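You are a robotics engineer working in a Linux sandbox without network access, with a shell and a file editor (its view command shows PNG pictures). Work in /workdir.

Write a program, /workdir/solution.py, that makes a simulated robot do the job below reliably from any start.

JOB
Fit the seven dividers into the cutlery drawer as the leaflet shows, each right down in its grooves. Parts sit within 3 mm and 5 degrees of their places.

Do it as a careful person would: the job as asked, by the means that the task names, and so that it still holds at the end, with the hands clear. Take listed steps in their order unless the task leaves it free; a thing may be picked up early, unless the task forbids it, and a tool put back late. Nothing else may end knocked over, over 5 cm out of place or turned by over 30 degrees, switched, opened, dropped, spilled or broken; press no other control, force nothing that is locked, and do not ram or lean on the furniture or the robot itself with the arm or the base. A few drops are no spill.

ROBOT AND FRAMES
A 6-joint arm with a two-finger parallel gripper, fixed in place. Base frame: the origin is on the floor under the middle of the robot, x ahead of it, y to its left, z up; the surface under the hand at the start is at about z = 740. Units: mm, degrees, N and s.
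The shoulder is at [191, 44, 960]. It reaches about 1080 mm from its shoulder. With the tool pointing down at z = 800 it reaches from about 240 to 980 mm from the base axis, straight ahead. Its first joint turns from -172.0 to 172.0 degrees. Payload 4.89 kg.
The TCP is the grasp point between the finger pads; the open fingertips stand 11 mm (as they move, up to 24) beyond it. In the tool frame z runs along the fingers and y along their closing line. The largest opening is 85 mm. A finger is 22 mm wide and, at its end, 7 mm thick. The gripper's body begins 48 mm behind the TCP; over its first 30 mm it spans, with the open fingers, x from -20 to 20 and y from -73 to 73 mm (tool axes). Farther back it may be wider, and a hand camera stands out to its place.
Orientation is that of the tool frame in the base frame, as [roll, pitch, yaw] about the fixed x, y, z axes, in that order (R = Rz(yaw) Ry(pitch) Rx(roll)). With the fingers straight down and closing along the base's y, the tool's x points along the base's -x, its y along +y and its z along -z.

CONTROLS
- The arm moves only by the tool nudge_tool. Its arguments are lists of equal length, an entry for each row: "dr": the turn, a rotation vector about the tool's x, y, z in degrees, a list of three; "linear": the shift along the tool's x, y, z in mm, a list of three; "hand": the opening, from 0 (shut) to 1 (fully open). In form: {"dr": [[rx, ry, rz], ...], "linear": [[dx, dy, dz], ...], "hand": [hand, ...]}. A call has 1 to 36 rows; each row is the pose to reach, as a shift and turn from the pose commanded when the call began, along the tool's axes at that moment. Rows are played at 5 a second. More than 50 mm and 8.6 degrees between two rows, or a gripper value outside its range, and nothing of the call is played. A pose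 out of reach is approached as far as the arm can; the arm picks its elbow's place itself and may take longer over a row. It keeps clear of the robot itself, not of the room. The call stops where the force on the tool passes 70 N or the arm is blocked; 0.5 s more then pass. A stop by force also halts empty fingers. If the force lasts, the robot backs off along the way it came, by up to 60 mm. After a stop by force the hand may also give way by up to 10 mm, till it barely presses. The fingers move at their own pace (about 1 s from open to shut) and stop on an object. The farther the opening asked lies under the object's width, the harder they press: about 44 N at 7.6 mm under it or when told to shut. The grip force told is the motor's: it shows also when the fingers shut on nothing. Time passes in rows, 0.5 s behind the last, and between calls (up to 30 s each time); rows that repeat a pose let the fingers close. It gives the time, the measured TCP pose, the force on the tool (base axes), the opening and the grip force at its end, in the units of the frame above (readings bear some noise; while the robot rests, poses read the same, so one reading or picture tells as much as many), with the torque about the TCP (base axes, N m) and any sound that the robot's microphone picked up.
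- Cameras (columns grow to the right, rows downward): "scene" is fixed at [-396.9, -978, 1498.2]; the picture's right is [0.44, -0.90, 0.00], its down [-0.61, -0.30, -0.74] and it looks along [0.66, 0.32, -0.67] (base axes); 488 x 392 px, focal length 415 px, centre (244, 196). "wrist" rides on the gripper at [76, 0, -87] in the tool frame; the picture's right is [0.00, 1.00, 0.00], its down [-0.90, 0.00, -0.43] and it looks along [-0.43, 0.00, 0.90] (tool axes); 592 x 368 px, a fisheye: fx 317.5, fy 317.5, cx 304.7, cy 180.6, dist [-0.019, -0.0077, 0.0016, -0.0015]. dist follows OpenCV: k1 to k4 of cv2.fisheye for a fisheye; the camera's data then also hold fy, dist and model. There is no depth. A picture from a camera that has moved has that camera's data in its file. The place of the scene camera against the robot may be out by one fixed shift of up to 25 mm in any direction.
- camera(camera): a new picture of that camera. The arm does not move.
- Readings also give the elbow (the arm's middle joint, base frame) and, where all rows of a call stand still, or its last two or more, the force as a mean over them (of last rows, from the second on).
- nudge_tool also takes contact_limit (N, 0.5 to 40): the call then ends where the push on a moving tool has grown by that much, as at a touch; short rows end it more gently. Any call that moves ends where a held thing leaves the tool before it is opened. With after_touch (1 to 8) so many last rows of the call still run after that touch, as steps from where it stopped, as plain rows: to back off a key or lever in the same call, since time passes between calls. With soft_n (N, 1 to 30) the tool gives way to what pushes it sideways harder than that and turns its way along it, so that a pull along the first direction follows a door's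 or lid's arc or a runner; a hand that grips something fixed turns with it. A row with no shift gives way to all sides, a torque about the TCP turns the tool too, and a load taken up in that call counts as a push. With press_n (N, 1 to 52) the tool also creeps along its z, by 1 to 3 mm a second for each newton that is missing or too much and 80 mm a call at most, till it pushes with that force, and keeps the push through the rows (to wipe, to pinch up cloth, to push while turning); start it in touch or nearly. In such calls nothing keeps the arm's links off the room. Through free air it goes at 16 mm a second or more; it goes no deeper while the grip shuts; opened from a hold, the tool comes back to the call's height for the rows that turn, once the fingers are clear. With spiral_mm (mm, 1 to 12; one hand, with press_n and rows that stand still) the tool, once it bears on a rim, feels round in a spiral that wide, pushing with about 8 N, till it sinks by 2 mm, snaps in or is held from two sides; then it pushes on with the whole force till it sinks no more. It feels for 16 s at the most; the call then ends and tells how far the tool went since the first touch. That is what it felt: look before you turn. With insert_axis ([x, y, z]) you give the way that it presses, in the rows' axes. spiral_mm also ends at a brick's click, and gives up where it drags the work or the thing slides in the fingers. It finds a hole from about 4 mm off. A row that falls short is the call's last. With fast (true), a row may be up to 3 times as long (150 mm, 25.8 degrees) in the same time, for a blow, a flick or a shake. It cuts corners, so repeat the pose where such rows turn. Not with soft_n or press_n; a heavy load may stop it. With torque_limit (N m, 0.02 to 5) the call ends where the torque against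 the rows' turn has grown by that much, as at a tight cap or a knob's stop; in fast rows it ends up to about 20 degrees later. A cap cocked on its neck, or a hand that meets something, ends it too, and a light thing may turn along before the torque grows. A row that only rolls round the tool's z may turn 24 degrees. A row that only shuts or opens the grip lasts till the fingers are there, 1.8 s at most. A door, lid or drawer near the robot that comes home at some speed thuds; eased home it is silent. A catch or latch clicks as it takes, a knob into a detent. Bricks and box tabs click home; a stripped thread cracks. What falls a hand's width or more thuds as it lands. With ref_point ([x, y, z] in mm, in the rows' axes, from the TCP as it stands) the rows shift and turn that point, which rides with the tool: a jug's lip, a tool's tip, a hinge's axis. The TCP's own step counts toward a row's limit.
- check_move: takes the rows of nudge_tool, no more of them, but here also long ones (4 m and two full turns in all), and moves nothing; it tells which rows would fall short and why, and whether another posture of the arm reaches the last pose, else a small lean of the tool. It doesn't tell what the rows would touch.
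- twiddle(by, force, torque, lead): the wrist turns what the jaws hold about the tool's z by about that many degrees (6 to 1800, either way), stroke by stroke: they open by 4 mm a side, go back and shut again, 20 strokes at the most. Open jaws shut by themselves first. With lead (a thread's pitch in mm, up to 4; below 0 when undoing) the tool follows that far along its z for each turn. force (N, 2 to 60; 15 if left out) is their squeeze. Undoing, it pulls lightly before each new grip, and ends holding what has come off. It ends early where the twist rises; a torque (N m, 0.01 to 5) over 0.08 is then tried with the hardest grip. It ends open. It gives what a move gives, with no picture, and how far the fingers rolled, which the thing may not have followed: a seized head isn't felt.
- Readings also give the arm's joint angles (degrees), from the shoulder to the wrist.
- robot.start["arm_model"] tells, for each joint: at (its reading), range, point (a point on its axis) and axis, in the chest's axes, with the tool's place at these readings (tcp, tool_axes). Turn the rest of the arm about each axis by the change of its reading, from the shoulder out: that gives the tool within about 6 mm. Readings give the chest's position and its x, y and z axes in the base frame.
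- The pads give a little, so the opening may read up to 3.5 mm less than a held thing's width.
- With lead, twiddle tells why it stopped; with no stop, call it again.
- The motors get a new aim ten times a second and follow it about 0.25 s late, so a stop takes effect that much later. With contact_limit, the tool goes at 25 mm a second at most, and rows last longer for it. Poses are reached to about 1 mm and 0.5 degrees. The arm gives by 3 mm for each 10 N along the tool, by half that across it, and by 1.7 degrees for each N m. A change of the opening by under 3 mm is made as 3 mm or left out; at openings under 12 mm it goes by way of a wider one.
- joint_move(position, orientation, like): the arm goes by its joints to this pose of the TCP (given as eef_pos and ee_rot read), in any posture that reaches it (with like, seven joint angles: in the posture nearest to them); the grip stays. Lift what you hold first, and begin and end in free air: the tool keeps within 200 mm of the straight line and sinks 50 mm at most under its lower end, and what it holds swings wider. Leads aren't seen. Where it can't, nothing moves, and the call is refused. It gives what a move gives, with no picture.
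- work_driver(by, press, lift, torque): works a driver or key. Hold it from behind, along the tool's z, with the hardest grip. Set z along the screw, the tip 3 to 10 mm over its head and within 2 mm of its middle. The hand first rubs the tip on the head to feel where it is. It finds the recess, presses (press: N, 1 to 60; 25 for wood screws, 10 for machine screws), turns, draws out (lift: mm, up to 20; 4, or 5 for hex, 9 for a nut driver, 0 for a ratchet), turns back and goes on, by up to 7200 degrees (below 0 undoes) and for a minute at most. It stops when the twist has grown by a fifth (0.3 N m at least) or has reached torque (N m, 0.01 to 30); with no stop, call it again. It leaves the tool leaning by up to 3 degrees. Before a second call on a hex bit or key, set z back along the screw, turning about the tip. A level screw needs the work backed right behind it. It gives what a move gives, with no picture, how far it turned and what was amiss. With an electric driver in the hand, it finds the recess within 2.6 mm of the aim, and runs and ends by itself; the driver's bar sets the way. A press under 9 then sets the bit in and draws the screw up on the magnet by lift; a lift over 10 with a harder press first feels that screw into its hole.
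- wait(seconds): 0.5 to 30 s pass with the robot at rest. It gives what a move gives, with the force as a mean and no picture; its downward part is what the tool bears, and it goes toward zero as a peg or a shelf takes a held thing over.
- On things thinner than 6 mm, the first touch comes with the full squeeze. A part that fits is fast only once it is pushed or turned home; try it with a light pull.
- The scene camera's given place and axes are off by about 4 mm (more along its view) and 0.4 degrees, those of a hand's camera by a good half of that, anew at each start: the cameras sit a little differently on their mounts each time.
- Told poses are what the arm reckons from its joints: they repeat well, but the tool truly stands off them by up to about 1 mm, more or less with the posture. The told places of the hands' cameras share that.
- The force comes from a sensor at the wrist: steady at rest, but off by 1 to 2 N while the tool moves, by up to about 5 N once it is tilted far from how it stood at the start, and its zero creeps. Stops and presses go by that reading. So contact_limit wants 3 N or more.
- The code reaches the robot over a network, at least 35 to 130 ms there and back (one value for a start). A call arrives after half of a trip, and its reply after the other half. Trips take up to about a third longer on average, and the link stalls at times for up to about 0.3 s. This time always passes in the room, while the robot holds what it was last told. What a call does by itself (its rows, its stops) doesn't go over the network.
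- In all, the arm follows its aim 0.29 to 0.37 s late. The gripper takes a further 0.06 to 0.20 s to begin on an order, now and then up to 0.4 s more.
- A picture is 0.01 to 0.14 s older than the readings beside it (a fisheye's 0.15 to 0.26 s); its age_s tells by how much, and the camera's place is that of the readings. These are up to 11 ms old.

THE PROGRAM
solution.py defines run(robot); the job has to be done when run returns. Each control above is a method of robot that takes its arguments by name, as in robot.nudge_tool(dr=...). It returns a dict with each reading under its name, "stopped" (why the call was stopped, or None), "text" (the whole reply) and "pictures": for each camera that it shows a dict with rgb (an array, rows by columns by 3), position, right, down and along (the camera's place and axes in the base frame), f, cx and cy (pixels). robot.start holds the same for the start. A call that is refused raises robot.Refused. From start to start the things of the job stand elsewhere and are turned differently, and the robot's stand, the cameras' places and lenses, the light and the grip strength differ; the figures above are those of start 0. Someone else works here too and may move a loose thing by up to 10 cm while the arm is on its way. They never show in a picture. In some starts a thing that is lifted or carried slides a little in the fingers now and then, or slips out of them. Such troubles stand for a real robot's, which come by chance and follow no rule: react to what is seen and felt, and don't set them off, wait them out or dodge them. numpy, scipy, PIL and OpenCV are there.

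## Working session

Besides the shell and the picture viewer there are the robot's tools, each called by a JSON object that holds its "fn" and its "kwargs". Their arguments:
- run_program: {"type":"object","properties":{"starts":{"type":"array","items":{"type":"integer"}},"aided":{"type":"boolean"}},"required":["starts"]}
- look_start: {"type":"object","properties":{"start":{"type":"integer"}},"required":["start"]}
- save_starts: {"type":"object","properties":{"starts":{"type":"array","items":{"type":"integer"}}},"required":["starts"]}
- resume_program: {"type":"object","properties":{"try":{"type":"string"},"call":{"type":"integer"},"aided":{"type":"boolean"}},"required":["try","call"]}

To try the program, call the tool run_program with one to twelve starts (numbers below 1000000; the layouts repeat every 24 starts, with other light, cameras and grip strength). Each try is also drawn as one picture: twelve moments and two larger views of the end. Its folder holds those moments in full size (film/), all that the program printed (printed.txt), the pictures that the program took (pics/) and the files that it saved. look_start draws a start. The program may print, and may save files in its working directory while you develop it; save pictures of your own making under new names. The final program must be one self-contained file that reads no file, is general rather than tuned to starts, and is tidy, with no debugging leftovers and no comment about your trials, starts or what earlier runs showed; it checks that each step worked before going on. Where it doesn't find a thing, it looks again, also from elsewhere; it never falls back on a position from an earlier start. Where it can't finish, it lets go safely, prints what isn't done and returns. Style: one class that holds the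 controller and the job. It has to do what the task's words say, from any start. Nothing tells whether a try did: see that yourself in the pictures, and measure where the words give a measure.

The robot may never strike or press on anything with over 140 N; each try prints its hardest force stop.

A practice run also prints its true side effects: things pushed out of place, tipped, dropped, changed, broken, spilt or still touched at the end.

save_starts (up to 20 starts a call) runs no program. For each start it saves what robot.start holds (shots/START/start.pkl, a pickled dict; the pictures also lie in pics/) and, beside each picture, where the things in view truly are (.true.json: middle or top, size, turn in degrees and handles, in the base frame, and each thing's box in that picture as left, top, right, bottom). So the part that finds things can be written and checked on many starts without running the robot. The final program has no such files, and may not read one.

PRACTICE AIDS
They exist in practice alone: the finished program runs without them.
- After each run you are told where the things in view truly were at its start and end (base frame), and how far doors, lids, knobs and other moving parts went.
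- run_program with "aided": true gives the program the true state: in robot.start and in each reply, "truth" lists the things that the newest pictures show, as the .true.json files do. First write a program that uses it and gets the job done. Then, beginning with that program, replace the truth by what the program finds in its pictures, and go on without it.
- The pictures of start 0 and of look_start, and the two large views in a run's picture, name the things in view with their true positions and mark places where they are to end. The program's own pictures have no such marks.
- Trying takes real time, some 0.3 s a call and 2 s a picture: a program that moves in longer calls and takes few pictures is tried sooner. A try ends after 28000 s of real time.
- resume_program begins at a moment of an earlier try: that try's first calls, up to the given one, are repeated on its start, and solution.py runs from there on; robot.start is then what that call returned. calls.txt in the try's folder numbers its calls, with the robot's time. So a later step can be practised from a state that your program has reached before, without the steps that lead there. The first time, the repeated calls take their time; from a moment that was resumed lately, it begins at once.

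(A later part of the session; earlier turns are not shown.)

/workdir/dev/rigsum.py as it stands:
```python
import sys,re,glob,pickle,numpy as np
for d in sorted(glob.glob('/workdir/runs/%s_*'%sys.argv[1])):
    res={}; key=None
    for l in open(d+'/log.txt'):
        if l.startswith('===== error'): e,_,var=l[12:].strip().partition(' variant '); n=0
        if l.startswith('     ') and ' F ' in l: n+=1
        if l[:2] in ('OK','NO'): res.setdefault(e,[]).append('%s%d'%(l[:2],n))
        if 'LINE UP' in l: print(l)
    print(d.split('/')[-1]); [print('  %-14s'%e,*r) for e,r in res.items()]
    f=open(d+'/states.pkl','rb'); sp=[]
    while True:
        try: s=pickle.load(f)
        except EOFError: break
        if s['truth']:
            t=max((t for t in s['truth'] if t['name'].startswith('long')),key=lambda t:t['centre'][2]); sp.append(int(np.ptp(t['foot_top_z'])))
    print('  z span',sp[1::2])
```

{"fn": "resume_program", "kwargs": {"try": "041_start5", "call": 41, "aided": true}}

```text
start 5: the program ran to its end; ended at 1524 s after 615 calls; force stops 0; side effects: none; picture: runs/042_start5/film.png
truly, at the start (base frame, mm): cutlery drawer middle [403.0, -572.0, 787.0], turned -130.0 degrees; long divider middle [222.0, -803.0, 769.0], turned -47.0 degrees; long divider middle [187.0, -835.0, 769.0], turned -47.0 degrees; cross divider middle [102.0, -889.0, 769.0], turned -137.0 degrees; short divider middle [702.0, -334.0, 769.0], turned -146.0 degrees; short divider middle [763.0, -426.0, 769.0], turned -146.0 degrees; short divider middle [657.0, -364.0, 769.0], turned -146.0 degrees; short divider middle [718.0, -456.0, 769.0], turned -146.0 degrees
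truly, at the end (base frame, mm): cutlery drawer middle [403.0, -572.0, 787.0], turned -130.0 degrees; long divider middle [265.0, -502.0, 745.0], turned -132.0 degrees; long divider middle [186.0, -836.0, 769.0], turned -48.0 degrees; cross divider middle [102.0, -889.0, 769.0], turned -137.0 degrees; short divider middle [702.0, -334.0, 769.0], turned -146.0 degrees; short divider middle [763.0, -426.0, 769.0], turned -146.0 degrees; short divider middle [657.0, -364.0, 769.0], turned -146.0 degrees; short divider middle [718.0, -456.0, 769.0], turned -146.0 degrees; leaflet middle [599.0, -830.0, 873.0], turned -132.0 degrees; divider rack middle [204.0, -819.0, 749.0], turned -138.0 degrees; divider rack middle [710.0, -395.0, 749.0], turned -146.0 degrees; divider rack middle [102.0, -889.0, 749.0], turned -137.0 degrees
```

```bash
cd /workdir && python3 dev/rigsum.py 042 | tail -40; ls tries 2>/dev/null | tail -5; ls
```

```text
LINE UP FAILED

042_start5
  0 0 0          NO21 OK15 OK15
  1.5 0 0        NO20 NO32 NO32
  -2 0 0         OK12 OK13 OK13
  -4 0 0         OK12 OK19 NO26
  0 1.5 0        NO22 OK16 NO24
  0 -1.5 0       NO23 OK25 OK19
  0 0 0.35       OK13 OK16
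  z span [46, 48, 47, 46, 47, 47, 51, 48, 47, 46, 48, 50, 48, 46, 47, 50, 46, 46, 47, 48]
dev
final_candidate.py
pics
runs
shots
solution.py
src
src_v1
src_v2
src_v3
src_v4
src_v5
src_v6
src_v7
src_v8
src_v9
start0
```

```bash
cd /workdir && cat src/d_job.py
```

```text
    # Finding things

    def others(self, with_held=None, apart_from=None):
        """What may hide other things: the seated dividers, and the held one in the given view."""
        things = [(SHAPES[kind], self.drawer @ place) for kind, place in self.seated if place is not apart_from]
        return things + ([(SHAPES[self.held.kind], with_held.tool @ self.held.pose)] if with_held else [])

    def standing(self):
        """All dividers whose places are known."""
        return self.others() + [(SHAPES[kind], pose) for kind, pose in self.loose]

    def obstacles(self):
        return self.standing() + [(SHAPES["drawer"], self.drawer), (HANDLE, self.drawer)]

    def in_way(self, tool, opening):
        """How many edge points of known things the hand meets as it goes along its fingers to a pose."""
        around = np.vstack([apply(inv(tool) @ pose, other.points) for other, pose in self.obstacles()])
        return hidden(around, np.array([0, 0, 1e5]), np.vstack([gripper_boxes(opening), HAND_CAMERA])).sum()

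    def survey(self):
        """Looks over the bench, each time from other places, for the drawer and the loose dividers."""
        scene = self.robot.start["pictures"]["scene"]
        middle = np.array(scene["position"])
        middle += np.array(scene["along"]) * (TABLE - middle[2]) / scene["along"][2]
        widen, shift = 1 + 0.15 * (self.surveys % 5), (0, 50, -50)[self.surveys % 3]
        self.surveys += 1
        self.hand = OPEN
        views = []
        for radius, turn in ((500, 40), (500, 15), (500, -10), (600, -30), (790, -33), (790, -15), (700, 30)):
            bearing = heading(middle - ARM_BASE) + turn * widen
            self.travel(within_reach(unpolar(radius + shift, bearing, SURVEY_HEIGHT, 180, 0, bearing + 180)))
            views.append(self.look())
        if self.wood is None:
            self.cast = np.median([view.tint[::8, ::8] for view in views], axis=(0, 1, 2))
        known, self.loose = self.loose, []
        drawers = self.candidates(views, self.plan(views, "drawer", middle, 5, (RIM,)), "drawer", 1, [])
        if not drawers:
            return False
        close = [self.look_at(apply(drawers[0], [0, 0, RIM]), *view) for view in
                 ((300, 140, 15), (250, 70, 0), (240, 0, 20), (330, 0, 0), (250, -70, 20), (300, -140, 0))]
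        if not self.calibrate(close, views, drawers[0]):
            return False
        again, self.views = bool(self.views), views + close
        plan = self.plan(self.views, "divider", middle, 3, (24, 36, 48))
        for kind in ("long", "cross", "short"):
            taken = [(SHAPES["drawer"], self.drawer)] + [(SHAPES[k], pose) for k, pose in self.loose]
            found = self.candidates(views, plan, kind, self.missing(kind), taken)
            unmoved = [pose for pose in found if any(norm((pose - old)[:2, 3]) < 8 for _, old in known)]
            # A single one at a new place has fallen or been moved and may stand awry; it is left for a closer look.
            if again and len(found) == len(unmoved) + 1:
                found = unmoved
            self.loose += [(kind, pose) for pose in sorted(found, key=lambda pose: polar(pose)[0])]
        return True

    def missing(self, kind):
        """How many dividers of a kind are neither seated nor known to stand ready."""
        return sum(step[0] == kind for step in STEPS) - sum(part[0] == kind for part in self.seated + self.loose)

    def locate(self, kind, point):
        """The pose, in any attitude, of a divider near a point, if one is seen there."""
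        self.hand = OPEN
        views = [self.look_at(point, 300, *view) for view in
                 ((150, 0), (90, -20), (35, -15), (0, 15), (-35, -15), (-90, -20))]
        drawer, share = self.measure(views, "drawer", self.drawer, self.others(), 15, 3)
        LOG("  drawer", round(share, 2), np.round(untwist(inv(self.drawer) @ drawer), 1))  # DEV
        if share < 0.55:
            return None
        self.drawer = drawer
        shape, pivot, fits = SHAPES[kind], np.array([0, 0, HEIGHT / 2]), []
        others = self.obstacles()
        middle, score = self.stray(views, kind, point, 60, 3)
        swing = span(300 / shape.length, 3)
        pose = self.search(views, shape, middle @ frame(*-pivot), others, pivot, flanks=1,
                           y=span(6, 9), z=span(6, 9), roll=span(16, 9), pitch=swing, yaw=swing)
        pose, _ = self.fit(views, shape, pose, others, FALLEN, pivot)
        for roll, yaw in product((0, 180), repeat=2):
            way = pose @ frame(*pivot, roll=roll, yaw=yaw) @ frame(*-pivot)
            way = self.search(views, shape, way, others, flanks=0, x=span(15, 41))
            fits.append(self.fit(views, shape, way, others, FALLEN, pivot, reaches=(2, 1.5, 1.5)))
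        pose, shares = max(fits, key=lambda fit: fit[1].sum() + 0.04 * fit[0][2, 2])
        LOG("  located", kind, round(score, 2), np.round([f[1] for f in fits], 2).tolist(), np.round(apply(pose, pivot), 1), np.round(angles(pose), 1), "coarse", np.round(middle[:3, 3]), np.round(angles(middle)))  # DEV
        return pose if score > 0.2 and shares[0] > 0.55 else None

    def calibrate(self, views, far_views, guess):
        """Finds, from views all round the drawer, its pose, its colour and how the camera sits on the hand."""
        shape, known, fits = SHAPES["drawer"], self.mount_error, []
        for way, depth in product(WAYS["drawer"], (0, -7, 7)):
            self.mount_error = frame(z=depth)
            pose = frame(*guess[:2, 3], TABLE, yaw=heading(guess[:, 0]) + way)
            others = [(SHAPES[kind], pose @ place) for kind, place in self.seated]
            pose = self.search(views, shape, pose, others, x=span(15, 21), y=span(15, 21), yaw=span(2, 9))
            pose, _ = self.fit(views, shape, pose, others, ON_TABLE, mount=MOUNT, reaches=(7, 5, 3, 2, 1.5, 1.5))
            shares = [self.fit([view], shape, pose, others, FIXED, reaches=(1.5,))[1].mean() for view in views]
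            fits.append((shares, pose, self.mount_error))
        shares, pose, mount_error = max(fits, key=lambda fit: sum(fit[0]))
        LOG("calibrated", np.round(untwist(mount_error), 2), np.round(pose[:3, 3], 1), np.round(shares, 2))  # DEV
        if np.mean(shares) < 0.65:
            self.mount_error = known
            return False
        self.mount_error, self.trims = mount_error, 0
        others = [(SHAPES[kind], pose @ place) for kind, place in self.seated]
        self.drawer, _ = self.fit(views + far_views, shape, pose, others, ON_TABLE, mount=MOUNT)
        LOG("  refined", np.round(untwist(self.mount_error), 2))  # DEV
        if self.wood is None:
            floor = apply(pose, list(product(span(100, 9), span(40, 9), [FLOOR])))[None]
            self.wood = np.median([sample(view.tint, project(view.lens, apply(inv(view.told), floor)))[..., 0]
                                   for view in views[2:4]])
        return True

    def check_drawer(self, view):
        """Measures the drawer anew. Returns whether it is still where it was."""
        pose, share = self.measure([view], "drawer", self.drawer, self.others(view), 6, 1.5)
        change = untwist(inv(self.drawer) @ pose)
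        LOG("  drawer moved", np.round(change, 2))  # DEV
        if share < 0.6 or norm(change[:2]) > 4 or abs(change[5]) > 1:
            return False
        self.drawer = pose
        return True

    def check_held(self, spread, view, **steps):
        """Measures how the divider lies in the fingers, which may be off by these steps. Returns if it was seen."""
        shape, pivot = SHAPES[self.held.kind], apply(inv(self.held.pose), [0, 0, 17])
        pose = self.search([view], shape, view.tool @ self.held.pose, [], pivot, doubt=0.03, **steps)
        if self.held.kind != "short":
            self.trim_turn(view, pose, pivot)
        pose, (flanks, ends) = self.fit([view], shape, pose, [], spread, pivot, reaches=(1.5, 1.5))
        LOG("  held", *np.round([flanks, ends], 2), np.round(untwist(inv(frame(*pivot)) @ inv(view.tool @ self.held.pose) @ pose @ frame(*pivot)), 2), self.reading["width"])  # DEV
        if flanks < 0.35 or ends < 0.25:
            return False
        self.held.pose = inv(view.tool) @ pose
        return True

    def follow_held(self, view, touched=False):
        """A divider may slide down and droop in the fingers; one that has touched something may have swung."""
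        swing = 12 if touched else SHAPES[self.held.kind].length / 60
        return self.holds() and self.check_held(IN_HAND, view, x=span(1.5, 7) if touched else span(0.6, 3),
                                                y=span(0.8, 5), z=np.arange(-26, 13, 0.5),
                                                pitch=span(swing, 2 * int(2 * swing) + 3))

    def trim_mount(self, change):
        """Moves the camera's place on the hand by a change given in the tool's frame."""
        self.mount_error = inv(self.told_mount) @ change @ self.told_mount @ self.mount_error

    def trim_lean(self):
        """The pads centre the divider between them, so any offset that the camera sees comes of its own lean."""
        offset, far = apply(self.held.pose, [0, 0, HEIGHT])[1], 250
        self.trim_mount(twist(np.array([0, 0, 0, -np.degrees(offset / far), 0, 0]), (0, 0, far)))
        self.held.pose = frame(y=-offset) @ self.held.pose

    def trim_turn(self, view, pose, pivot):
        """The pads square the divider up, so the mean of the turns that the camera sees is the camera's own."""
        seen, (flanks, _) = self.fit([view], SHAPES[self.held.kind], pose, [], ASKEW, pivot, reaches=(2, 1.5, 1.5))
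        turn, held = angles(inv(pose) @ seen)[2], inv(view.tool) @ pose
        LOG("  turn", round(turn, 2), round(flanks, 2))  # DEV
        if flanks > 0.5 and abs(turn) < 0.8:
            self.trims += 1
            self.trim_mount(held @ twist(np.array([0, 0, 0, 0, 0, -turn / (self.trims + 1)]), pivot) @ inv(held))

    def inspect(self, views, kind, place):
        """How far the top of the divider at a place stands off where it belongs, if one is seen there."""
        self.drawer, _ = self.fit(views, SHAPES["drawer"], self.drawer, self.others(), STANDING)
        shape, pose = SHAPES[kind], self.drawer @ place
        others = self.others(apart_from=place) + [(SHAPES["drawer"], self.drawer)]
        found = self.search(views, shape, pose, others, flanks=0.7, doubt=0.03, y=span(1, 5), z=np.arange(-1, 42, 0.5))
        found, shares = self.fit(views, shape, found, others, IN_DRAWER)
        tops = np.array([[-shape.length / 2, 0, HEIGHT], [shape.length / 2, 0, HEIGHT]])
        off = apply(inv(pose) @ found, tops) - tops
        LOG("  check", np.round(shares, 2), np.round(off.ravel(), 1))  # DEV
        return abs(off).max() if shares[0] > 0.65 else None

    # Handling a divider

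    def places(self, kind, place):
        """The poses in which a divider sits at its place; those that are alike at both ends have two."""
        return [self.drawer @ place @ frame(yaw=way) for way in ((0,) if kind == "long" else (0, 180))]

    def choose_grip(self, kind, pose, place):
        """The tool's pose in the divider's frame: upright and near the middle as far as the arm's reach allows."""
        best = None
        for (rank, along), way, lean in product(enumerate(GRIP_POINTS[kind]), (0, 180), (0, -8, -15, -22, -29)):
            grip = frame(along, 0, GRIP_HEIGHT, roll=180, yaw=way) @ frame(pitch=lean)
            if kind == "cross" and (along > 0) != (way == 0):
                continue
            ends = [[raised(part @ grip, rise) for rise in (0, 75)] for part in [pose] + self.places(kind, place)]
            fine = [all(map(reachable, end)) for end in ends]
            cost = rank // 2 - lean / 3 + abs(posture(ends[0][0])[2]) / 200
            if fine[0] and any(fine[1:]) and (best is None or cost < best[0]):
                best = cost, grip

    def holds(self):
        return self.held is not None and -3.5 < self.reading["width"] - SHAPES[self.held.kind].thickness < 2

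    def approach(self, kind, pose, place):
        """Goes above a standing divider and measures it from there. Returns its pose and the grip, if it is there.

        One that is off its known place is looked at again from right above, and then has to match better.
        """
        self.hand = AJAR
        for least in (0.6, 0.7, 0.7):
            grip = self.choose_grip(kind, pose, place)
            if grip is None or not self.travel(raised(pose @ grip, 75 + max(0, TABLE + RACK - pose[2, 3]))):
                break
            # A strip beside the divider may outvote it in the wider search, so the better fit decides.
            views, swing = [self.look()], 1 + 300 / SHAPES[kind].length
            seen, share = max((self.measure(views, kind, pose, self.obstacles(), shift, swing, WAYS[kind])
                               for shift in (2.5, 8)), key=lambda fit: fit[1])
            LOG("  pick", kind, np.round(untwist(inv(pose) @ seen), 1), "grip", np.round(grip[0, 3]), np.round(polar(pose @ grip)))  # DEV
            if share < least:
                break
            if (abs(untwist(inv(pose) @ seen)[[0, 1, 5]]) < (6, 3.5, 2.5)).all():
                return seen, grip
            pose = seen
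        return None, None

    def take(self, kind, pose, grip):
        """Takes a divider by its faces and lifts it. Returns whether it is in the hand and still held deeply."""
        if not self.move(pose @ grip, step=8, contact_limit=12):
            return False
        self.grip(SHUT)
        # The pads square the divider up between them; along them it stays where it stood.
        x, _, z, _, pitch, _ = untwist(inv(pose @ grip) @ self.tool())
        self.held = SimpleNamespace(kind=kind, pose=inv(grip @ frame(x, 0, z, pitch=pitch)), home=pose)
        if not self.holds():
            return False
        self.check_held(GRIPPED, self.look(), x=span(4, 33), y=span(3, 25))
        start = self.aim
        lifted = self.move(raised(start, 20), step=7, rest=0) and self.move(raised(start, 75), step=25)
        if not (lifted and self.follow_held(self.look())):
            return False
        self.trim_lean()
        return inv(self.held.pose)[2, 3] < GRIP_HEIGHT + 8

    def tool_for(self, place):
        """The tool's pose that seats the held divider."""
        poses = [pose @ inv(self.held.pose) for pose in self.places(self.held.kind, place)]
        return min(poses, key=lambda pose: (not reachable(at_height(pose, CARRY_HEIGHT)),
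                                            abs(posture(pose)[2] - posture(self.aim)[2])))

    def near_side(self):
        """The sign of the drawer's y on the robot's side of it."""
        return np.sign(apply(inv(self.drawer), ARM_BASE)[1])

    def carry(self, goal):
        """Brings the held divider above a pose of the tool, keeping over the table and short of the leaflet."""
        start, goal = (within_reach(at_height(pose, CARRY_HEIGHT)) for pose in (self.aim, goal))
< truncated lines 247-305 >
...       LOG("  levelled", np.round(untwist(inv(rim) @ self.tool()), 1), self.force())  # DEV
        self.move(at_height(rim, height), step=8)

    def insert(self, place):
        """Seats the held divider, lifting it clear to begin anew where it catches."""
        if not self.carry(self.tool_for(place)):
            return False
        above = self.aim
        for aside in (0, 1.5, -1.5):
            if self.line_up(place, touched=aside != 0) and self.lower(place, aside):
                return True
            LOG("INSERT FAILED")  # DEV
            if not self.holds():
                break
            self.move(at_height(self.aim, above[2, 3]), above, step=8)
        return False

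    def put_back(self):
        """Stands the divider in the hand, if there is one, where it came from, and lets go."""
        if self.holds():
            LOG("PUT BACK")  # DEV
            home = self.held.home @ inv(self.held.pose)
            if norm((home - self.aim)[:2, 3]) > 30:
                self.carry(home)
            if self.move(at_height(home, self.aim[2, 3]), raised(home, 45), step=20):
                self.move(raised(home, -8), step=4, contact_limit=5)
        self.let_go()

    def let_go(self):
        self.grip(AJAR)
        self.held = None
        self.move(raised(self.aim, 35), step=12, rest=0)

    def settle(self, kind, place):
        """Looks from both sides whether a divider is right down at its place, and presses on it if it stands high."""
        grip = self.choose_grip(kind, self.drawer @ place, place)
        for _ in range(0 if grip is None else 3):
            self.hand, views = AJAR, []
            for side in (-70, 70):
                self.travel(within_reach(raised(self.drawer @ place @ grip, 100) @ frame(y=side)))
                views.append(self.look())
            off = self.inspect(views, kind, place)
            if off is None or off < 2.7:
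                return off is not None
            LOG("PRESS")  # DEV
            self.hand = SHUT
            if self.move(raised(self.drawer @ place @ grip, 75)):
                self.move(raised(self.drawer @ place @ grip, 20), step=4, contact_limit=15)
        return False

    # Standing up a fallen divider

    def perch(self):
        """A spot on the drawer's front or back where the level hand can stand a divider, and the way to its free end.

        The hand points along the spot's y, and back along the arm, which keeps the wrist up off the table.
        """
        near = self.near_side()
        for (x, y, z), way in product(((-211, 117, PANEL), (196, 106, RIM)), (1, -1)):
            spot = self.drawer @ frame(x, y * near, z, yaw=90 * way)
            tool = spot @ frame(28 * near * way, 0, HEIGHT / 2, roll=-90)
            if posture(tool)[3] > 0.45 and reachable(tool) and reachable(at_height(tool, CARRY_HEIGHT)):
                return spot, near * way
        return None, None

    def pinches(self, kind, flat, grips, goal):
        """Ways to take a fallen divider by its edges and bring it to a goal, those with most room first.

        Each has a cost, the tool's pose with the fingertips at the upper face, the opening, and the frame to carry.
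        """
        shape, ways = SHAPES[kind], {}
        roll, pitch, yaw = angles(flat)
        carried = frame(*flat[:3, 3], np.clip((roll + 45) % 90 - 45, -12, 12), pitch, yaw)
        for (x, y, turn), way in product(grips, (0, 180)):
            tool = carried @ frame(x, y, pitch=np.clip(pitch, -20, 20) - pitch) @ frame(roll=180, yaw=turn + way)
            edges = [span(shape.length / 2, 2), [y]] if turn else [[x], span(HEIGHT / 2, 2)]
            corners = apply(inv(tool) @ flat, list(product(*edges, span(shape.thickness / 2, 2))))
            opening = np.ptp(corners[:, 1]) + 8
            tool = tool @ frame(z=min(10, corners[1::2, 2].max()) - fingertip(opening))
            in_way = self.in_way(tool @ frame(z=5), opening)
            if in_way < CRAMPED and all(map(reachable, (tool, tool @ frame(z=-HOVER), goal @ inv(carried) @ tool))):
                cost = in_way + np.hypot(x, y) / 30 + turn / 200 + abs(posture(tool)[2]) / 200
                if cost < ways.get((x, y, turn), [np.inf])[0]:
                    ways[x, y, turn] = cost, tool, opening, carried
        LOG("  pinches", np.round(sorted(way[0] for way in ways.values()), 1)[:8])  # DEV
        return sorted(ways.values(), key=lambda way: way[0])

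    def pinch(self, tool, opening):
        """Feels its way down beside a fallen divider, and grips it if the fingertips get past its upper face."""
        self.hand = opening / 85
        if not self.travel(tool @ frame(z=-HOVER)):
            return False
        if self.move(tool @ frame(z=-8), step=5, rest=0, contact_limit=5):
            self.move(tool @ frame(z=14), step=2, contact_limit=4)
        depth = (inv(tool) @ self.tool())[2, 3]
        LOG("  pinch depth", round(depth, 1), self.force())  # DEV
        if depth > 1:
            self.grip(SHUT)
            LOG("  pinched", self.reading["width"], round(opening), round((inv(tool) @ self.tool())[2, 3], 1), self.force())  # DEV
            if self.reading["width"] > 2:
                return True
            self.grip(opening / 85)
        self.move(tool @ frame(z=-HOVER), step=12)
        return False

    def shift(self, kind, carried, goal):
        """Brings a pinched divider to a goal, or back where it lay if that fails, and sets it down by touch."""
        self.held = SimpleNamespace(kind=kind, pose=inv(self.tool()) @ carried)
        end, gripped = goal @ inv(self.held.pose), self.aim
        arrived = self.move(raised(gripped, 50), step=5, contact_limit=8) and self.carry(end)
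        if self.reading["width"] > 2:
            end = end if arrived else gripped
            if not arrived or self.move(raised(end, 40), step=20):
                self.move(raised(end, -8), step=2.5, contact_limit=4)
        LOG("  set down", arrived, np.round(untwist(inv(end) @ self.tool()), 1), self.reading["width"])  # DEV
        self.grip(np.clip(self.reading["width"] + 10, 58, 85) / 85)
        self.held = None
        self.move(self.aim @ frame(z=-45), step=9)
        return arrived

    def roomier(self, face, points, cost):
        """A shift of a divider with this upper face to where the cost of taking it is low, if there is one."""
        ways = []
        for step in ((0, 30), (0, -30), (70, 0), (-70, 0), (0, 50), (0, -50)):
            way = frame(*face[:2, :2] @ step)
            before, after = (abs((inv(self.drawer) @ pose)[1, 3]) for pose in (face, way @ face))
            blocked = any(hidden(apply(inv(pose), points), apply(inv(pose) @ way, points), other.boxes).any()
                          for other, pose in self.obstacles())
            if after < max(before + 10, 125) and not blocked and cost(way) < CRAMPED:
                ways.append(way)
        LOG("  ways", np.round([cost(way) for way in ways], 1))  # DEV
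        # Something unseen may block the best way, so each try takes another.
        return sorted(ways, key=cost)[self.slides % len(ways)] if ways and self.slides < SLIDES else None

    def slide(self, face, length, width, cost):
        """Sets the shut fingertips on a divider that leaves them no room and draws it to where there is more.

        Returns where its upper face should be then.
        """
        points = apply(face, list(product(span(length / 2 - 4, 9), span(width / 2 - 3, 3), [0])))
        way, touches = self.roomier(face, points, cost), []
        if way is None:
            return None
        for point, turn, lean in product(points, (0, 90, 180, 270), (0, 25)):
            tool = frame(*point, 180, 0, heading(face[:, 0]) + turn) @ frame(pitch=lean)
            tool = tool @ frame(11 * np.sign(lean), 0, -fingertip(0))
            if all(map(reachable, (tool, way @ tool, tool @ frame(z=-HOVER)))):
                awkward = norm(point - face[:3, 3]) / 10 + lean / 10 + abs(posture(tool)[2]) / 200
                touches.append((self.in_way(tool, 0) + self.in_way(way @ tool, 0) + awkward, tool))
        self.hand, self.slides = SHUT, self.slides + 1
        _, tool = min(touches, key=lambda touch: touch[0], default=(0, None))
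        if tool is None or not self.travel(tool @ frame(z=-HOVER)):
            return None
        LOG("  slide", np.round(self.drawer[:3, :3].T @ way[:3, 3]), round(_, 1), np.round(apply(inv(self.drawer) @ tool, [0, 0, fingertip(0)])), np.round(angles(inv(self.drawer) @ tool)))  # DEV
        if self.move(tool @ frame(z=-20), step=5, rest=0, contact_limit=5):
            self.move(tool @ frame(z=4), step=2.5, contact_limit=3)
        LOG("  slide from", np.round(untwist(inv(tool) @ self.tool()), 1), self.force())  # DEV
        start = self.aim
        if (start - tool)[2, 3] < 8 and self.move(raised(start, -2)):
            LOG("  pressed", self.force())  # DEV
            self.move(way @ self.aim, step=4, contact_limit=6)
        LOG("  slide to", np.round(untwist(inv(tool) @ self.tool()), 1), self.force())  # DEV
        moved = (self.aim - start)[:3, 3]
        self.move(frame(*moved) @ tool @ frame(z=-HOVER), step=12)
        return face[:3, 3] + moved

    def turn_up(self, kind, pose):
        """Lays a fallen divider on the perch or, if it lies there, stands it up. Returns where it has been put."""
        shape, (spot, out) = SHAPES[kind], self.perch()
        if spot is None or pose[2, 2] < -0.7:
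            return None
        # The divider's middle, with z out of its upper face and y towards its top edge; a short one has no top edge.
        flat = pose @ frame(z=HEIGHT / 2, roll=90, yaw=180 * (pose[2, 1] > 0))
        goal = spot @ frame(-47 * out, 0, shape.thickness / 2)
        if kind == "short" and flat[:3, 1] @ goal[:3, 1] < 0:
            flat = flat @ frame(yaw=180)
        grips = [(x, 0, 0) for x in span(min(shape.length / 2 - 12, 100), 3 if kind == "short" else 9)]
        if norm(untwist(inv(goal) @ flat)) < 25:
            goal, grips = spot @ frame(z=HEIGHT / 2, roll=90), [(28 * out, 0, 0)]
        elif kind == "short" and abs(angles(flat)[1]) < 10:
            grips += [(0, y, 90) for y in span(12, 3)]
        for _, tool, opening, carried in self.pinches(kind, flat, grips, goal)[:5]:
            if self.pinch(tool, opening):
                return goal[:3, 3] if self.shift(kind, carried, goal) else None
        return self.slide(flat @ frame(z=shape.thickness / 2), shape.length, HEIGHT, lambda way: min(
            (pinch[0] for pinch in self.pinches(kind, way @ flat, grips, goal)), default=np.inf))

    def recover(self, kind):
        """Finds a divider that has got out of the hand and gets it upright. Returns whether it then stands ready."""
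        middle, score = self.stray(self.views, kind, self.drawer[:3, 3], 560, 7)
        point = middle[:3, 3]
        LOG("RECOVER", kind, round(score, 2), np.round(point), np.round(apply(inv(self.drawer), point)))  # DEV
        for _ in range(5):
            pose = self.locate(kind, point) if point is not None and polar(frame(*point))[0] > 350 else None
            if pose is None:
                break
            if abs(angles(pose)[0]) < 15 and abs(angles(pose)[1]) < 25:
                self.loose.insert(0, (kind, pose))
                return True
            point = self.turn_up(kind, pose)
        return False

    # The job

    def crowding(self, pose):
        """How much is in the way of taking a standing divider."""
        return self.in_way(pose @ frame(z=GRIP_HEIGHT, roll=180), 85 * AJAR)

    def fetch(self, kind, place):
        """Takes the next divider of that kind in hand, and takes it anew if it slips as it is lifted.

        One that leaves the hand no room comes last, and is drawn clear if the hand is indeed stopped.
        """
        shape, ready = SHAPES[kind], [k for k, part in enumerate(self.loose) if part[0] == kind]
        _, pose = self.loose.pop(min(ready, key=lambda k: self.crowding(self.loose[k][1]) >= CRAMPED))
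        for _ in range(3):
            pose, grip = self.approach(kind, pose, place)
            if pose is None:
                break
            if self.take(kind, pose, grip):
                return True
            LOG("TAKE FAILED", self.held is not None, self.holds(), self.crowding(pose))  # DEV
            cramped = self.held is None and self.crowding(pose) >= CRAMPED
            self.put_back()
            if cramped:
                self.slide(raised(pose, HEIGHT), shape.length, shape.thickness, lambda way: self.crowding(way @ pose))
                break
        return False

    def fit_divider(self, kind, place):
        """Fetches a divider and seats it. Wherever a step fails, it looks round and begins anew.

        A fallen divider is seen to first; only if that fails again and again does another take its turn.
        """
        for attempt in range(ATTEMPTS):
            spare = attempt > 3 and any(part[0] == kind for part in self.loose)
            if not self.missing(kind) or spare or (attempt > 0 and self.recover(kind)):
                if self.fetch(kind, place) and self.insert(place):
                    self.let_go()
                    if self.settle(kind, place):
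                        return True
                else:
                    self.put_back()
            LOG("AGAIN")  # DEV
            if self.survey() and self.settle(kind, place):
                return True
        return False

    def run(self):
        if any(self.survey() for _ in range(4)):
            for kind, place in STEPS:
                LOG("=====", kind, place[:2, 3], self.reading["clock"])  # DEV
                if not self.fit_divider(kind, place):
                    break
                self.seated.append((kind, place))
            LOG("===== final check", self.reading["clock"])  # DEV
            self.seated = [step for step in self.seated if self.settle(*step)]
        else:
            print("The drawer was not found.")
        self.hand = OPEN
        self.travel(within_reach(at_height(self.aim, SURVEY_HEIGHT)))
        for number, (kind, place) in enumerate(STEPS, 1):
            if not any(place is done for _, done in self.seated):
                print(f"Not done: divider {number}, a {kind} one, is not seen right down in its grooves.")


def run(robot):
    DrawerFitter(robot).run()


def LOG(*words):  # DEV
    with open("log.txt", "a") as file:  # DEV
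        print(*words, file=file)  # DEV


def DUMP(self, reply):  # DEV
    import pickle, copy  # DEV
    self.count = getattr(self, "count", 0) + 1  # DEV
    LOG("  pic", self.count)  # DEV
    state = {k: copy.deepcopy(v) for k, v in vars(self).items() if k not in ("robot", "reading", "views")}  # DEV
    state["reading"] = {k: v for k, v in self.reading.items() if k != "pictures"}  # DEV
    state["truth"] = reply.get("truth")  # DEV
    with open("states.pkl", "ab") as file:  # DEV
        pickle.dump(state, file)  # DEV
```

```bash
cd /workdir && cat dev/rig.py; cat dev/rigsum.py
```

```text
class Rig(DrawerFitter):
    def wrench(self):
        return np.r_[self.force(), self.reading["ft_torque"]]

    def lower2(self, place, aside, gain, away):
        seat, stuck, tares = self.tool_for(place), 0, []
        along, across = (seat @ self.held.pose)[:3, :2].T
        shift = aside * across
        for rise in (54, 52.5, 51):
            if not self.move(frame(*shift) @ raised(seat, rise), step=3, rest=4):
                return False
            tares.append(self.wrench())
        tare = np.mean(tares, 0)
        shift[:2] += np.round(((self.aim - self.tool()) @ self.held.pose)[:2, 3])
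        for rise in (49, 47, 45, 43, 41, 38, 35, 32, 29, 26, 23, 20, 14):
            for radius in (0, 1.0, 1.8, 2.6):
                pose = frame(*shift) @ raised(seat, rise)
                circle = [frame(radius * np.cos(a), radius * np.sin(a)) @ pose for a in np.arange(9) * np.pi / 4]
                if not (self.play(circle + [pose] * 4) if radius else self.move(pose, step=3, rest=4)):
                    return False
                push, torque = np.split(self.wrench() - tare, 2)
                swing = torque @ across
                LOG("    ", rise, radius, "F", np.round(self.drawer[:3, :3].T @ push, 1), "T", np.round(self.drawer[:3, :3].T @ torque, 2), "at", np.round((inv(self.drawer) @ self.tool() @ self.held.pose)[:3, 3] - place[:3, 3], 1))  # DEV
                caught = push[2] > (1.2 if rise > 35 else 2.5) or abs(swing) > 0.14
                if caught or norm(push[:2]) > 0.9:
                    shift[:2] += np.clip((gain if caught else 0.3) * push[:2], -0.8, 0.8)
                if abs(swing) > 0.14 and not radius:
                    shift += away * np.sign(swing) * along
                if not caught:
                    break
            stuck = stuck + 1 if caught else 0
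            if stuck > 2 or push[2] > 8:
                return False
        return True


def run(robot):  # DEV
    import pickle
    RUN, PIC = min(CASES, key=lambda c: abs(robot.start["clock"] - c[2]))[:2]
    f = open("/workdir/runs/%s/states.pkl" % RUN, "rb")
    for _ in range(PIC):
        state = pickle.load(f)
    v = Rig.__new__(Rig)
    v.__dict__.update(state)
    v.robot, v.reading, v.views = robot, dict(state["reading"], **robot.start), []
    kind, place = STEPS[len(v.seated)]
    above = at_height(v.aim, CARRY_HEIGHT)
    v.move(above)
    touched = False
    for (dx, dy, dyaw), variant in product(ERRORS, VARIANTS):
        if not v.line_up(place, touched):
            LOG("LINE UP FAILED")
            return
        LOG("===== error", dx, dy, dyaw, "variant", variant)
        true = v.drawer
        v.drawer = true @ place @ frame(dx, dy, yaw=dyaw) @ inv(place)
        ok = v.lower(place, 0) if variant is None else v.lower2(place, 0, *variant)
        LOG("OK" if ok else "NO")
        v.drawer, touched = true, True
        if not v.holds():
            return
        v.move(at_height(v.aim, above[2, 3]), above, step=8)
        v.level()
        v.move(above)


CASES = [("041_start5", 18, 88.5), ("035_start169", 18, 95.6)]
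ERRORS = [(0, 0, 0), (1.5, 0, 0), (-2, 0, 0), (-4, 0, 0), (0, 1.5, 0), (0, -1.5, 0), (0, 0, 0.35), (0, 0, -0.35), (-1.5, 2.3, 0), (-1.5, -2.3, 0)]
VARIANTS = [None, (0.3, 0.5), (0.7, 0.5)]
import sys,re,glob,pickle,numpy as np
for d in sorted(glob.glob('/workdir/runs/%s_*'%sys.argv[1])):
    res={}; key=None
    for l in open(d+'/log.txt'):
        if l.startswith('===== error'): e,_,var=l[12:].strip().partition(' variant '); n=0
        if l.startswith('     ') and ' F ' in l: n+=1
        if l[:2] in ('OK','NO'): res.setdefault(e,[]).append('%s%d'%(l[:2],n))
        if 'LINE UP' in l: print(l)
    print(d.split('/')[-1]); [print('  %-14s'%e,*r) for e,r in res.items()]
    f=open(d+'/states.pkl','rb'); sp=[]
    while True:
        try: s=pickle.load(f)
        except EOFError: break
        if s['truth']:
            t=max((t for t in s['truth'] if t['name'].startswith('long')),key=lambda t:t['centre'][2]); sp.append(int(np.ptp(t['foot_top_z'])))
    print('  z span',sp[1::2])
```

```bash
cd /workdir && sed -n 243,310p src/d_job.py; tail -60 runs/042_start5/log.txt
```

```text
    def carry(self, goal):
        """Brings the held divider above a pose of the tool, keeping over the table and short of the leaflet."""
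        start, goal = (within_reach(at_height(pose, CARRY_HEIGHT)) for pose in (self.aim, goal))
        away = -self.near_side() * self.drawer[:3, 1]
        ends = apply(self.held.pose, np.outer(span(SHAPES[self.held.kind].length / 2, 2), [1, 0, 0]))
        stops = []
        for pose in [start] + path(start, goal, 30, 6.5):
            too_far = max(0, ((apply(pose, ends) - self.drawer[:3, 3]) @ away).max() - 175)
            stops.append(within_reach(frame(*-too_far * away) @ pose))
        return self.move(start, *stops, goal, step=40)

    def line_up(self, place, touched):
        """Comes down to just above the grooves, measuring divider and drawer in the same pictures."""
        view = self.look()
        if not (self.follow_held(view, touched) and self.check_drawer(view)):
            return False
        seat = self.tool_for(place)
        if not self.move(at_height(seat, self.aim[2, 3]), raised(seat, RIM - FLOOR + 8), step=20):
            return False
        view = self.look()
        return self.follow_held(view) and self.check_drawer(view)

    def lower(self, place, aside):
        """Lets the divider down its grooves, giving way sideways and circling where it catches.

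        One that catches step after step has an end on the rim and is turning in the fingers, so that is given up.
        """
        seat, tare, catches = self.tool_for(place), self.force(), 0
        shift = aside * (seat @ self.held.pose)[:3, 1]
        if not self.move(frame(*shift) @ raised(seat, 51), step=3):
            return False
        # The arm stops in steps of a millimetre; this takes the nearest one.
        shift[:2] += np.round(((self.aim - self.tool()) @ self.held.pose)[:2, 3])
        for rise in (49, 47, 45, 43, 41, 38, 32, 26, 23, 20, 14):
            for radius in (0, 1.0, 1.8, 2.6):
                pose = frame(*shift) @ raised(seat, rise)
                circle = [frame(radius * np.cos(a), radius * np.sin(a)) @ pose for a in np.arange(9) * np.pi / 4]
                if not (self.play(circle + [pose] * 4) if radius else self.move(pose, step=3, rest=4)):
                    return False
                push = self.force() - tare
                LOG("    ", rise, radius, "F", np.round(self.drawer[:3, :3].T @ push, 1), "T", np.round(self.drawer[:3, :3].T @ self.reading["ft_torque"], 2), "at", np.round((inv(self.drawer) @ self.tool() @ self.held.pose)[:3, 3] - place[:3, 3], 1))  # DEV
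                if norm(push[:2]) > 0.9:
                    shift[:2] += np.clip(0.3 * push[:2], -0.8, 0.8)
                if push[2] < (1.2 if rise > 35 else 2.5):
                    break
            catches = catches + 1 if radius else 0
            if catches > 5 or push[2] > 8:
                return False
        for rise in (8, 4, 2, 0, -1.5, -3, -4.5, -6, -8, -10):
            if not self.move(frame(*shift) @ raised(seat, rise), step=3):
                return False
            if (self.force() - tare)[2] > 6:
                break
        LOG("  seated", round(self.tool()[2, 3] - seat[2, 3], 1), np.round(self.force() - tare, 1), np.round(shift, 1))  # DEV
        return True

    def level(self):
        """Presses the held divider on the drawer's rim, which turns it back if it has swung in the fingers."""
        rim, height = self.tool_for(frame(5, 111 * self.near_side(), RIM)), self.aim[2, 3]
        if self.move(at_height(rim, height), raised(rim, 35), step=20):
            self.move(raised(rim, -6), step=3, contact_limit=6)
        LOG("  levelled", np.round(untwist(inv(rim) @ self.tool()), 1), self.force())  # DEV
        self.move(at_height(rim, height), step=8)

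    def insert(self, place):
        """Seats the held divider, lifting it clear to begin anew where it catches."""
        if not self.carry(self.tool_for(place)):
  off [-0.08  0.42  0.15 -0.06 -0.07 -0.1 ]
  pic 56
  turn 0.09 0.83
  held 0.86 0.96 [-0.09  0.03  0.09 -0.    0.02  0.  ] 10.1
  measure drawer [0.94]
  drawer moved [-0.18 -0.   -0.04 -0.    0.    0.04]
===== error 0 0 0.35 variant None
     49 0 F [-0.3  0.1 -0.7] T [-0.02 -0.09  0.02] at [-0.2 -0.2 49.1]
     47 0 F [-0.1 -0.4 -0.4] T [ 0.07 -0.11 -0.01] at [ 0.2 -0.4 46.9]
     45 0 F [-0.6 -0.9  4.1] T [ 0.01 -0.12 -0.03] at [ 0.3 -0.3 46.7]
     45 1.0 F [-2.   0.1  1.2] T [ 0.06 -0.14 -0.03] at [-0.3 -0.  44.7]
     43 0 F [-0.8 -0.5  0.8] T [ 0.12 -0.1  -0.06] at [-1.2 -0.3 43.3]
     41 0 F [-1.7 -0.7  1.5] T [ 0.08 -0.16 -0.04] at [-1.1 -0.  41.7]
     41 1.0 F [-0.2 -1.1  0.1] T [ 0.02  0.01 -0.19] at [-2.3 -0.4 40.3]
     38 0 F [-0.9  1.6  0.2] T [ 0.11  0.09 -0.17] at [-2.  -0.5 38.6]
     32 0 F [0.1 0.7 0.3] T [ 0.04  0.   -0.17] at [-2.2 -0.5 31.8]
     26 0 F [0.8 0.5 0.7] T [-0.03  0.05 -0.18] at [-2.2 -0.7 25.8]
     23 0 F [1.1 0.1 0.2] T [ 0.01  0.1  -0.16] at [-2.3 -0.6 22.7]
     20 0 F [-1.9 -1.1  0.6] T [-0.02 -0.04 -0.21] at [-2.  -0.1 20.8]
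     14 0 F [-0.2 -1.1 -0.1] T [ 0.11 -0.1  -0.17] at [-2.2 -0.5 14.1]
  seated -0.2 [-0.3  1.2  7.6] [0.5 2.1 0. ]
OK
STOP stopped in row 15: the force on the tool changed by as much as was asked; the commanded pose now lies on the row's line, as far along as the tool got  10.1 | grasp_force: 29.7 | joint angles: [-80.7, 23.1, 0.0, 106.0, 127.9, 88.7, 49.1] | elbow: [93.8, -164.0, 1351.0] | joints allow a turn about the tool's z of: [120.0, -220.0] | chest position: [0.2, -0.0, 959.9] | chest axes: [[1.0, 0.0, 0.0], [0.0, 1.0, 0.0], [0.0, 0.0, 1.0]] | stopped in row 15: the force on the tool changed by as much as was asked; the commanded pose now lies on the row's line, as far along as the tool got
  levelled [-0.   0.1  0.2  0.1  0.4 -0. ] [-0.2  0.   0.4]
  off [ 0.23 -0.34 -0.1   0.14  0.01  0.1 ]
  pic 57
  turn 0.09 0.81
  held 0.84 0.65 [-0.1  -0.    0.1  -0.   -0.05  0.  ] 10.1
  measure drawer [0.93]
  drawer moved [ 0.17 -0.09  0.07  0.   -0.   -0.06]
  off [-0.16 -0.45  0.   -0.13 -0.15  0.09]
  pic 58
  turn 0.05 0.77
  held 0.8 0.69 [-0.03  0.02  0.05 -0.   -0.02  0.  ] 10.1
  measure drawer [0.93]
  drawer moved [-0.03  0.22 -0.01 -0.    0.    0.03]
===== error 0 0 0.35 variant (0.3, 0.5)
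     49 0 F [0.  0.1 0.2] T [-0.05 -0.    0.01] at [ 0.2  0.2 48.8]
     47 0 F [-0.1 -0.3 -0. ] T [ 0.03 -0.01 -0.01] at [ 0.2  0.1 47.2]
     45 0 F [-0.9 -0.2  1.1] T [-0.04 -0.17 -0.11] at [ 0.1 -0.1 45.1]
     45 1.0 F [ 0.5 -0.6  0.3] T [ 0.04  0.02 -0.07] at [-1.   0.4 44.8]
     43 0 F [-0.4 -0.7  1.3] T [-0.03 -0.24 -0.08] at [-0.9  0.  43.3]
     43 1.0 F [-1.3 -0.8 -0.2] T [-0.12 -0.12 -0.19] at [-1.9 -0.3 42.7]
     41 0 F [-1.5 -0.3 -0.2] T [-0.16 -0.16 -0.15] at [-1.8 -0.3 41.4]
     41 1.0 F [ 0.  -0.4 -0.2] T [-0.14  0.05 -0.15] at [-2.7 -0.4 40.7]
     38 0 F [0.3 0.1 0.3] T [-0.15 -0.01 -0.12] at [-2.4 -0.3 38.6]
     35 0 F [-0.2  0.1  0.2] T [-0.08 -0.03 -0.14] at [-2.6 -0.6 35.4]
     32 0 F [-0.5  0.3  0.7] T [-0.07 -0.02 -0.13] at [-2.5 -0.7 32.1]
     29 0 F [-0.2  0.6  0.4] T [-0.09 -0.04 -0.13] at [-2.5 -0.5 29.4]
     26 0 F [-0.1  0.2  0.6] T [-0.05  0.03 -0.14] at [-2.6 -0.5 26.2]
     23 0 F [-0.5  1.2  0.8] T [-0.21 -0.12 -0.15] at [-2.6 -0.5 22.7]
     20 0 F [-0.3 -0.6  0.6] T [-0.12 -0.07 -0.16] at [-2.7 -0.4 20.1]
     14 0 F [ 0.1 -0.4  0.5] T [-0.08 -0.04 -0.15] at [-2.9 -0.6 13.8]
OK
STOP stopped in row 13: the force on the tool changed by as much as was asked; the commanded pose now lies on the row's line, as far along as the tool got  10.1 | grasp_force: 29.8 | joint angles: [-80.6, 22.9, 0.0, 105.7, 127.4, 88.8, 49.2] | elbow: [94.3, -162.0, 1352.2] | joints allow a turn about the tool's z of: [120.0, -220.0] | chest position: [0.2, -0.0, 959.9] | chest axes: [[1.0, 0.0, 0.0], [0.0, 1.0, 0.0], [0.0, 0.0, 1.0]] | stopped in row 13: the force on the tool changed by as much as was asked; the commanded pose now lies on the row's line, as far along as the tool got
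  levelled [ 0.2  0.5 -3.8  0.1  0.2  0. ] [-0.3  0.7  0.2]
STOP stopped in row 7: the held thing left the tool; the commanded pose is now the measured one orce: [0.2, -0.3, -1.0] | ft_torque: [0.06, 0.04, 0.02] | width: 0.0 | grasp_force: 24.0 | joint angles: [-80.6, 18.7, 0.0, 102.8, 120.5, 89.0, 49.2] | elbow: [88.9, -133.0, 1362.9] | joints allow a turn about the tool's z of: [120.0, -220.0] | chest position: [0.2, -0.0, 959.9] | chest axes: [[1.0, 0.0, 0.0], [0.0, 1.0, 0.0], [0.0, 0.0, 1.0]] | stopped in row 7: the held thing left the tool; the commanded pose is now the measured one
  off [ 0.26  0.02 -0.12  0.14  0.01 -0.  ]
  pic 59
LINE UP FAILED
```

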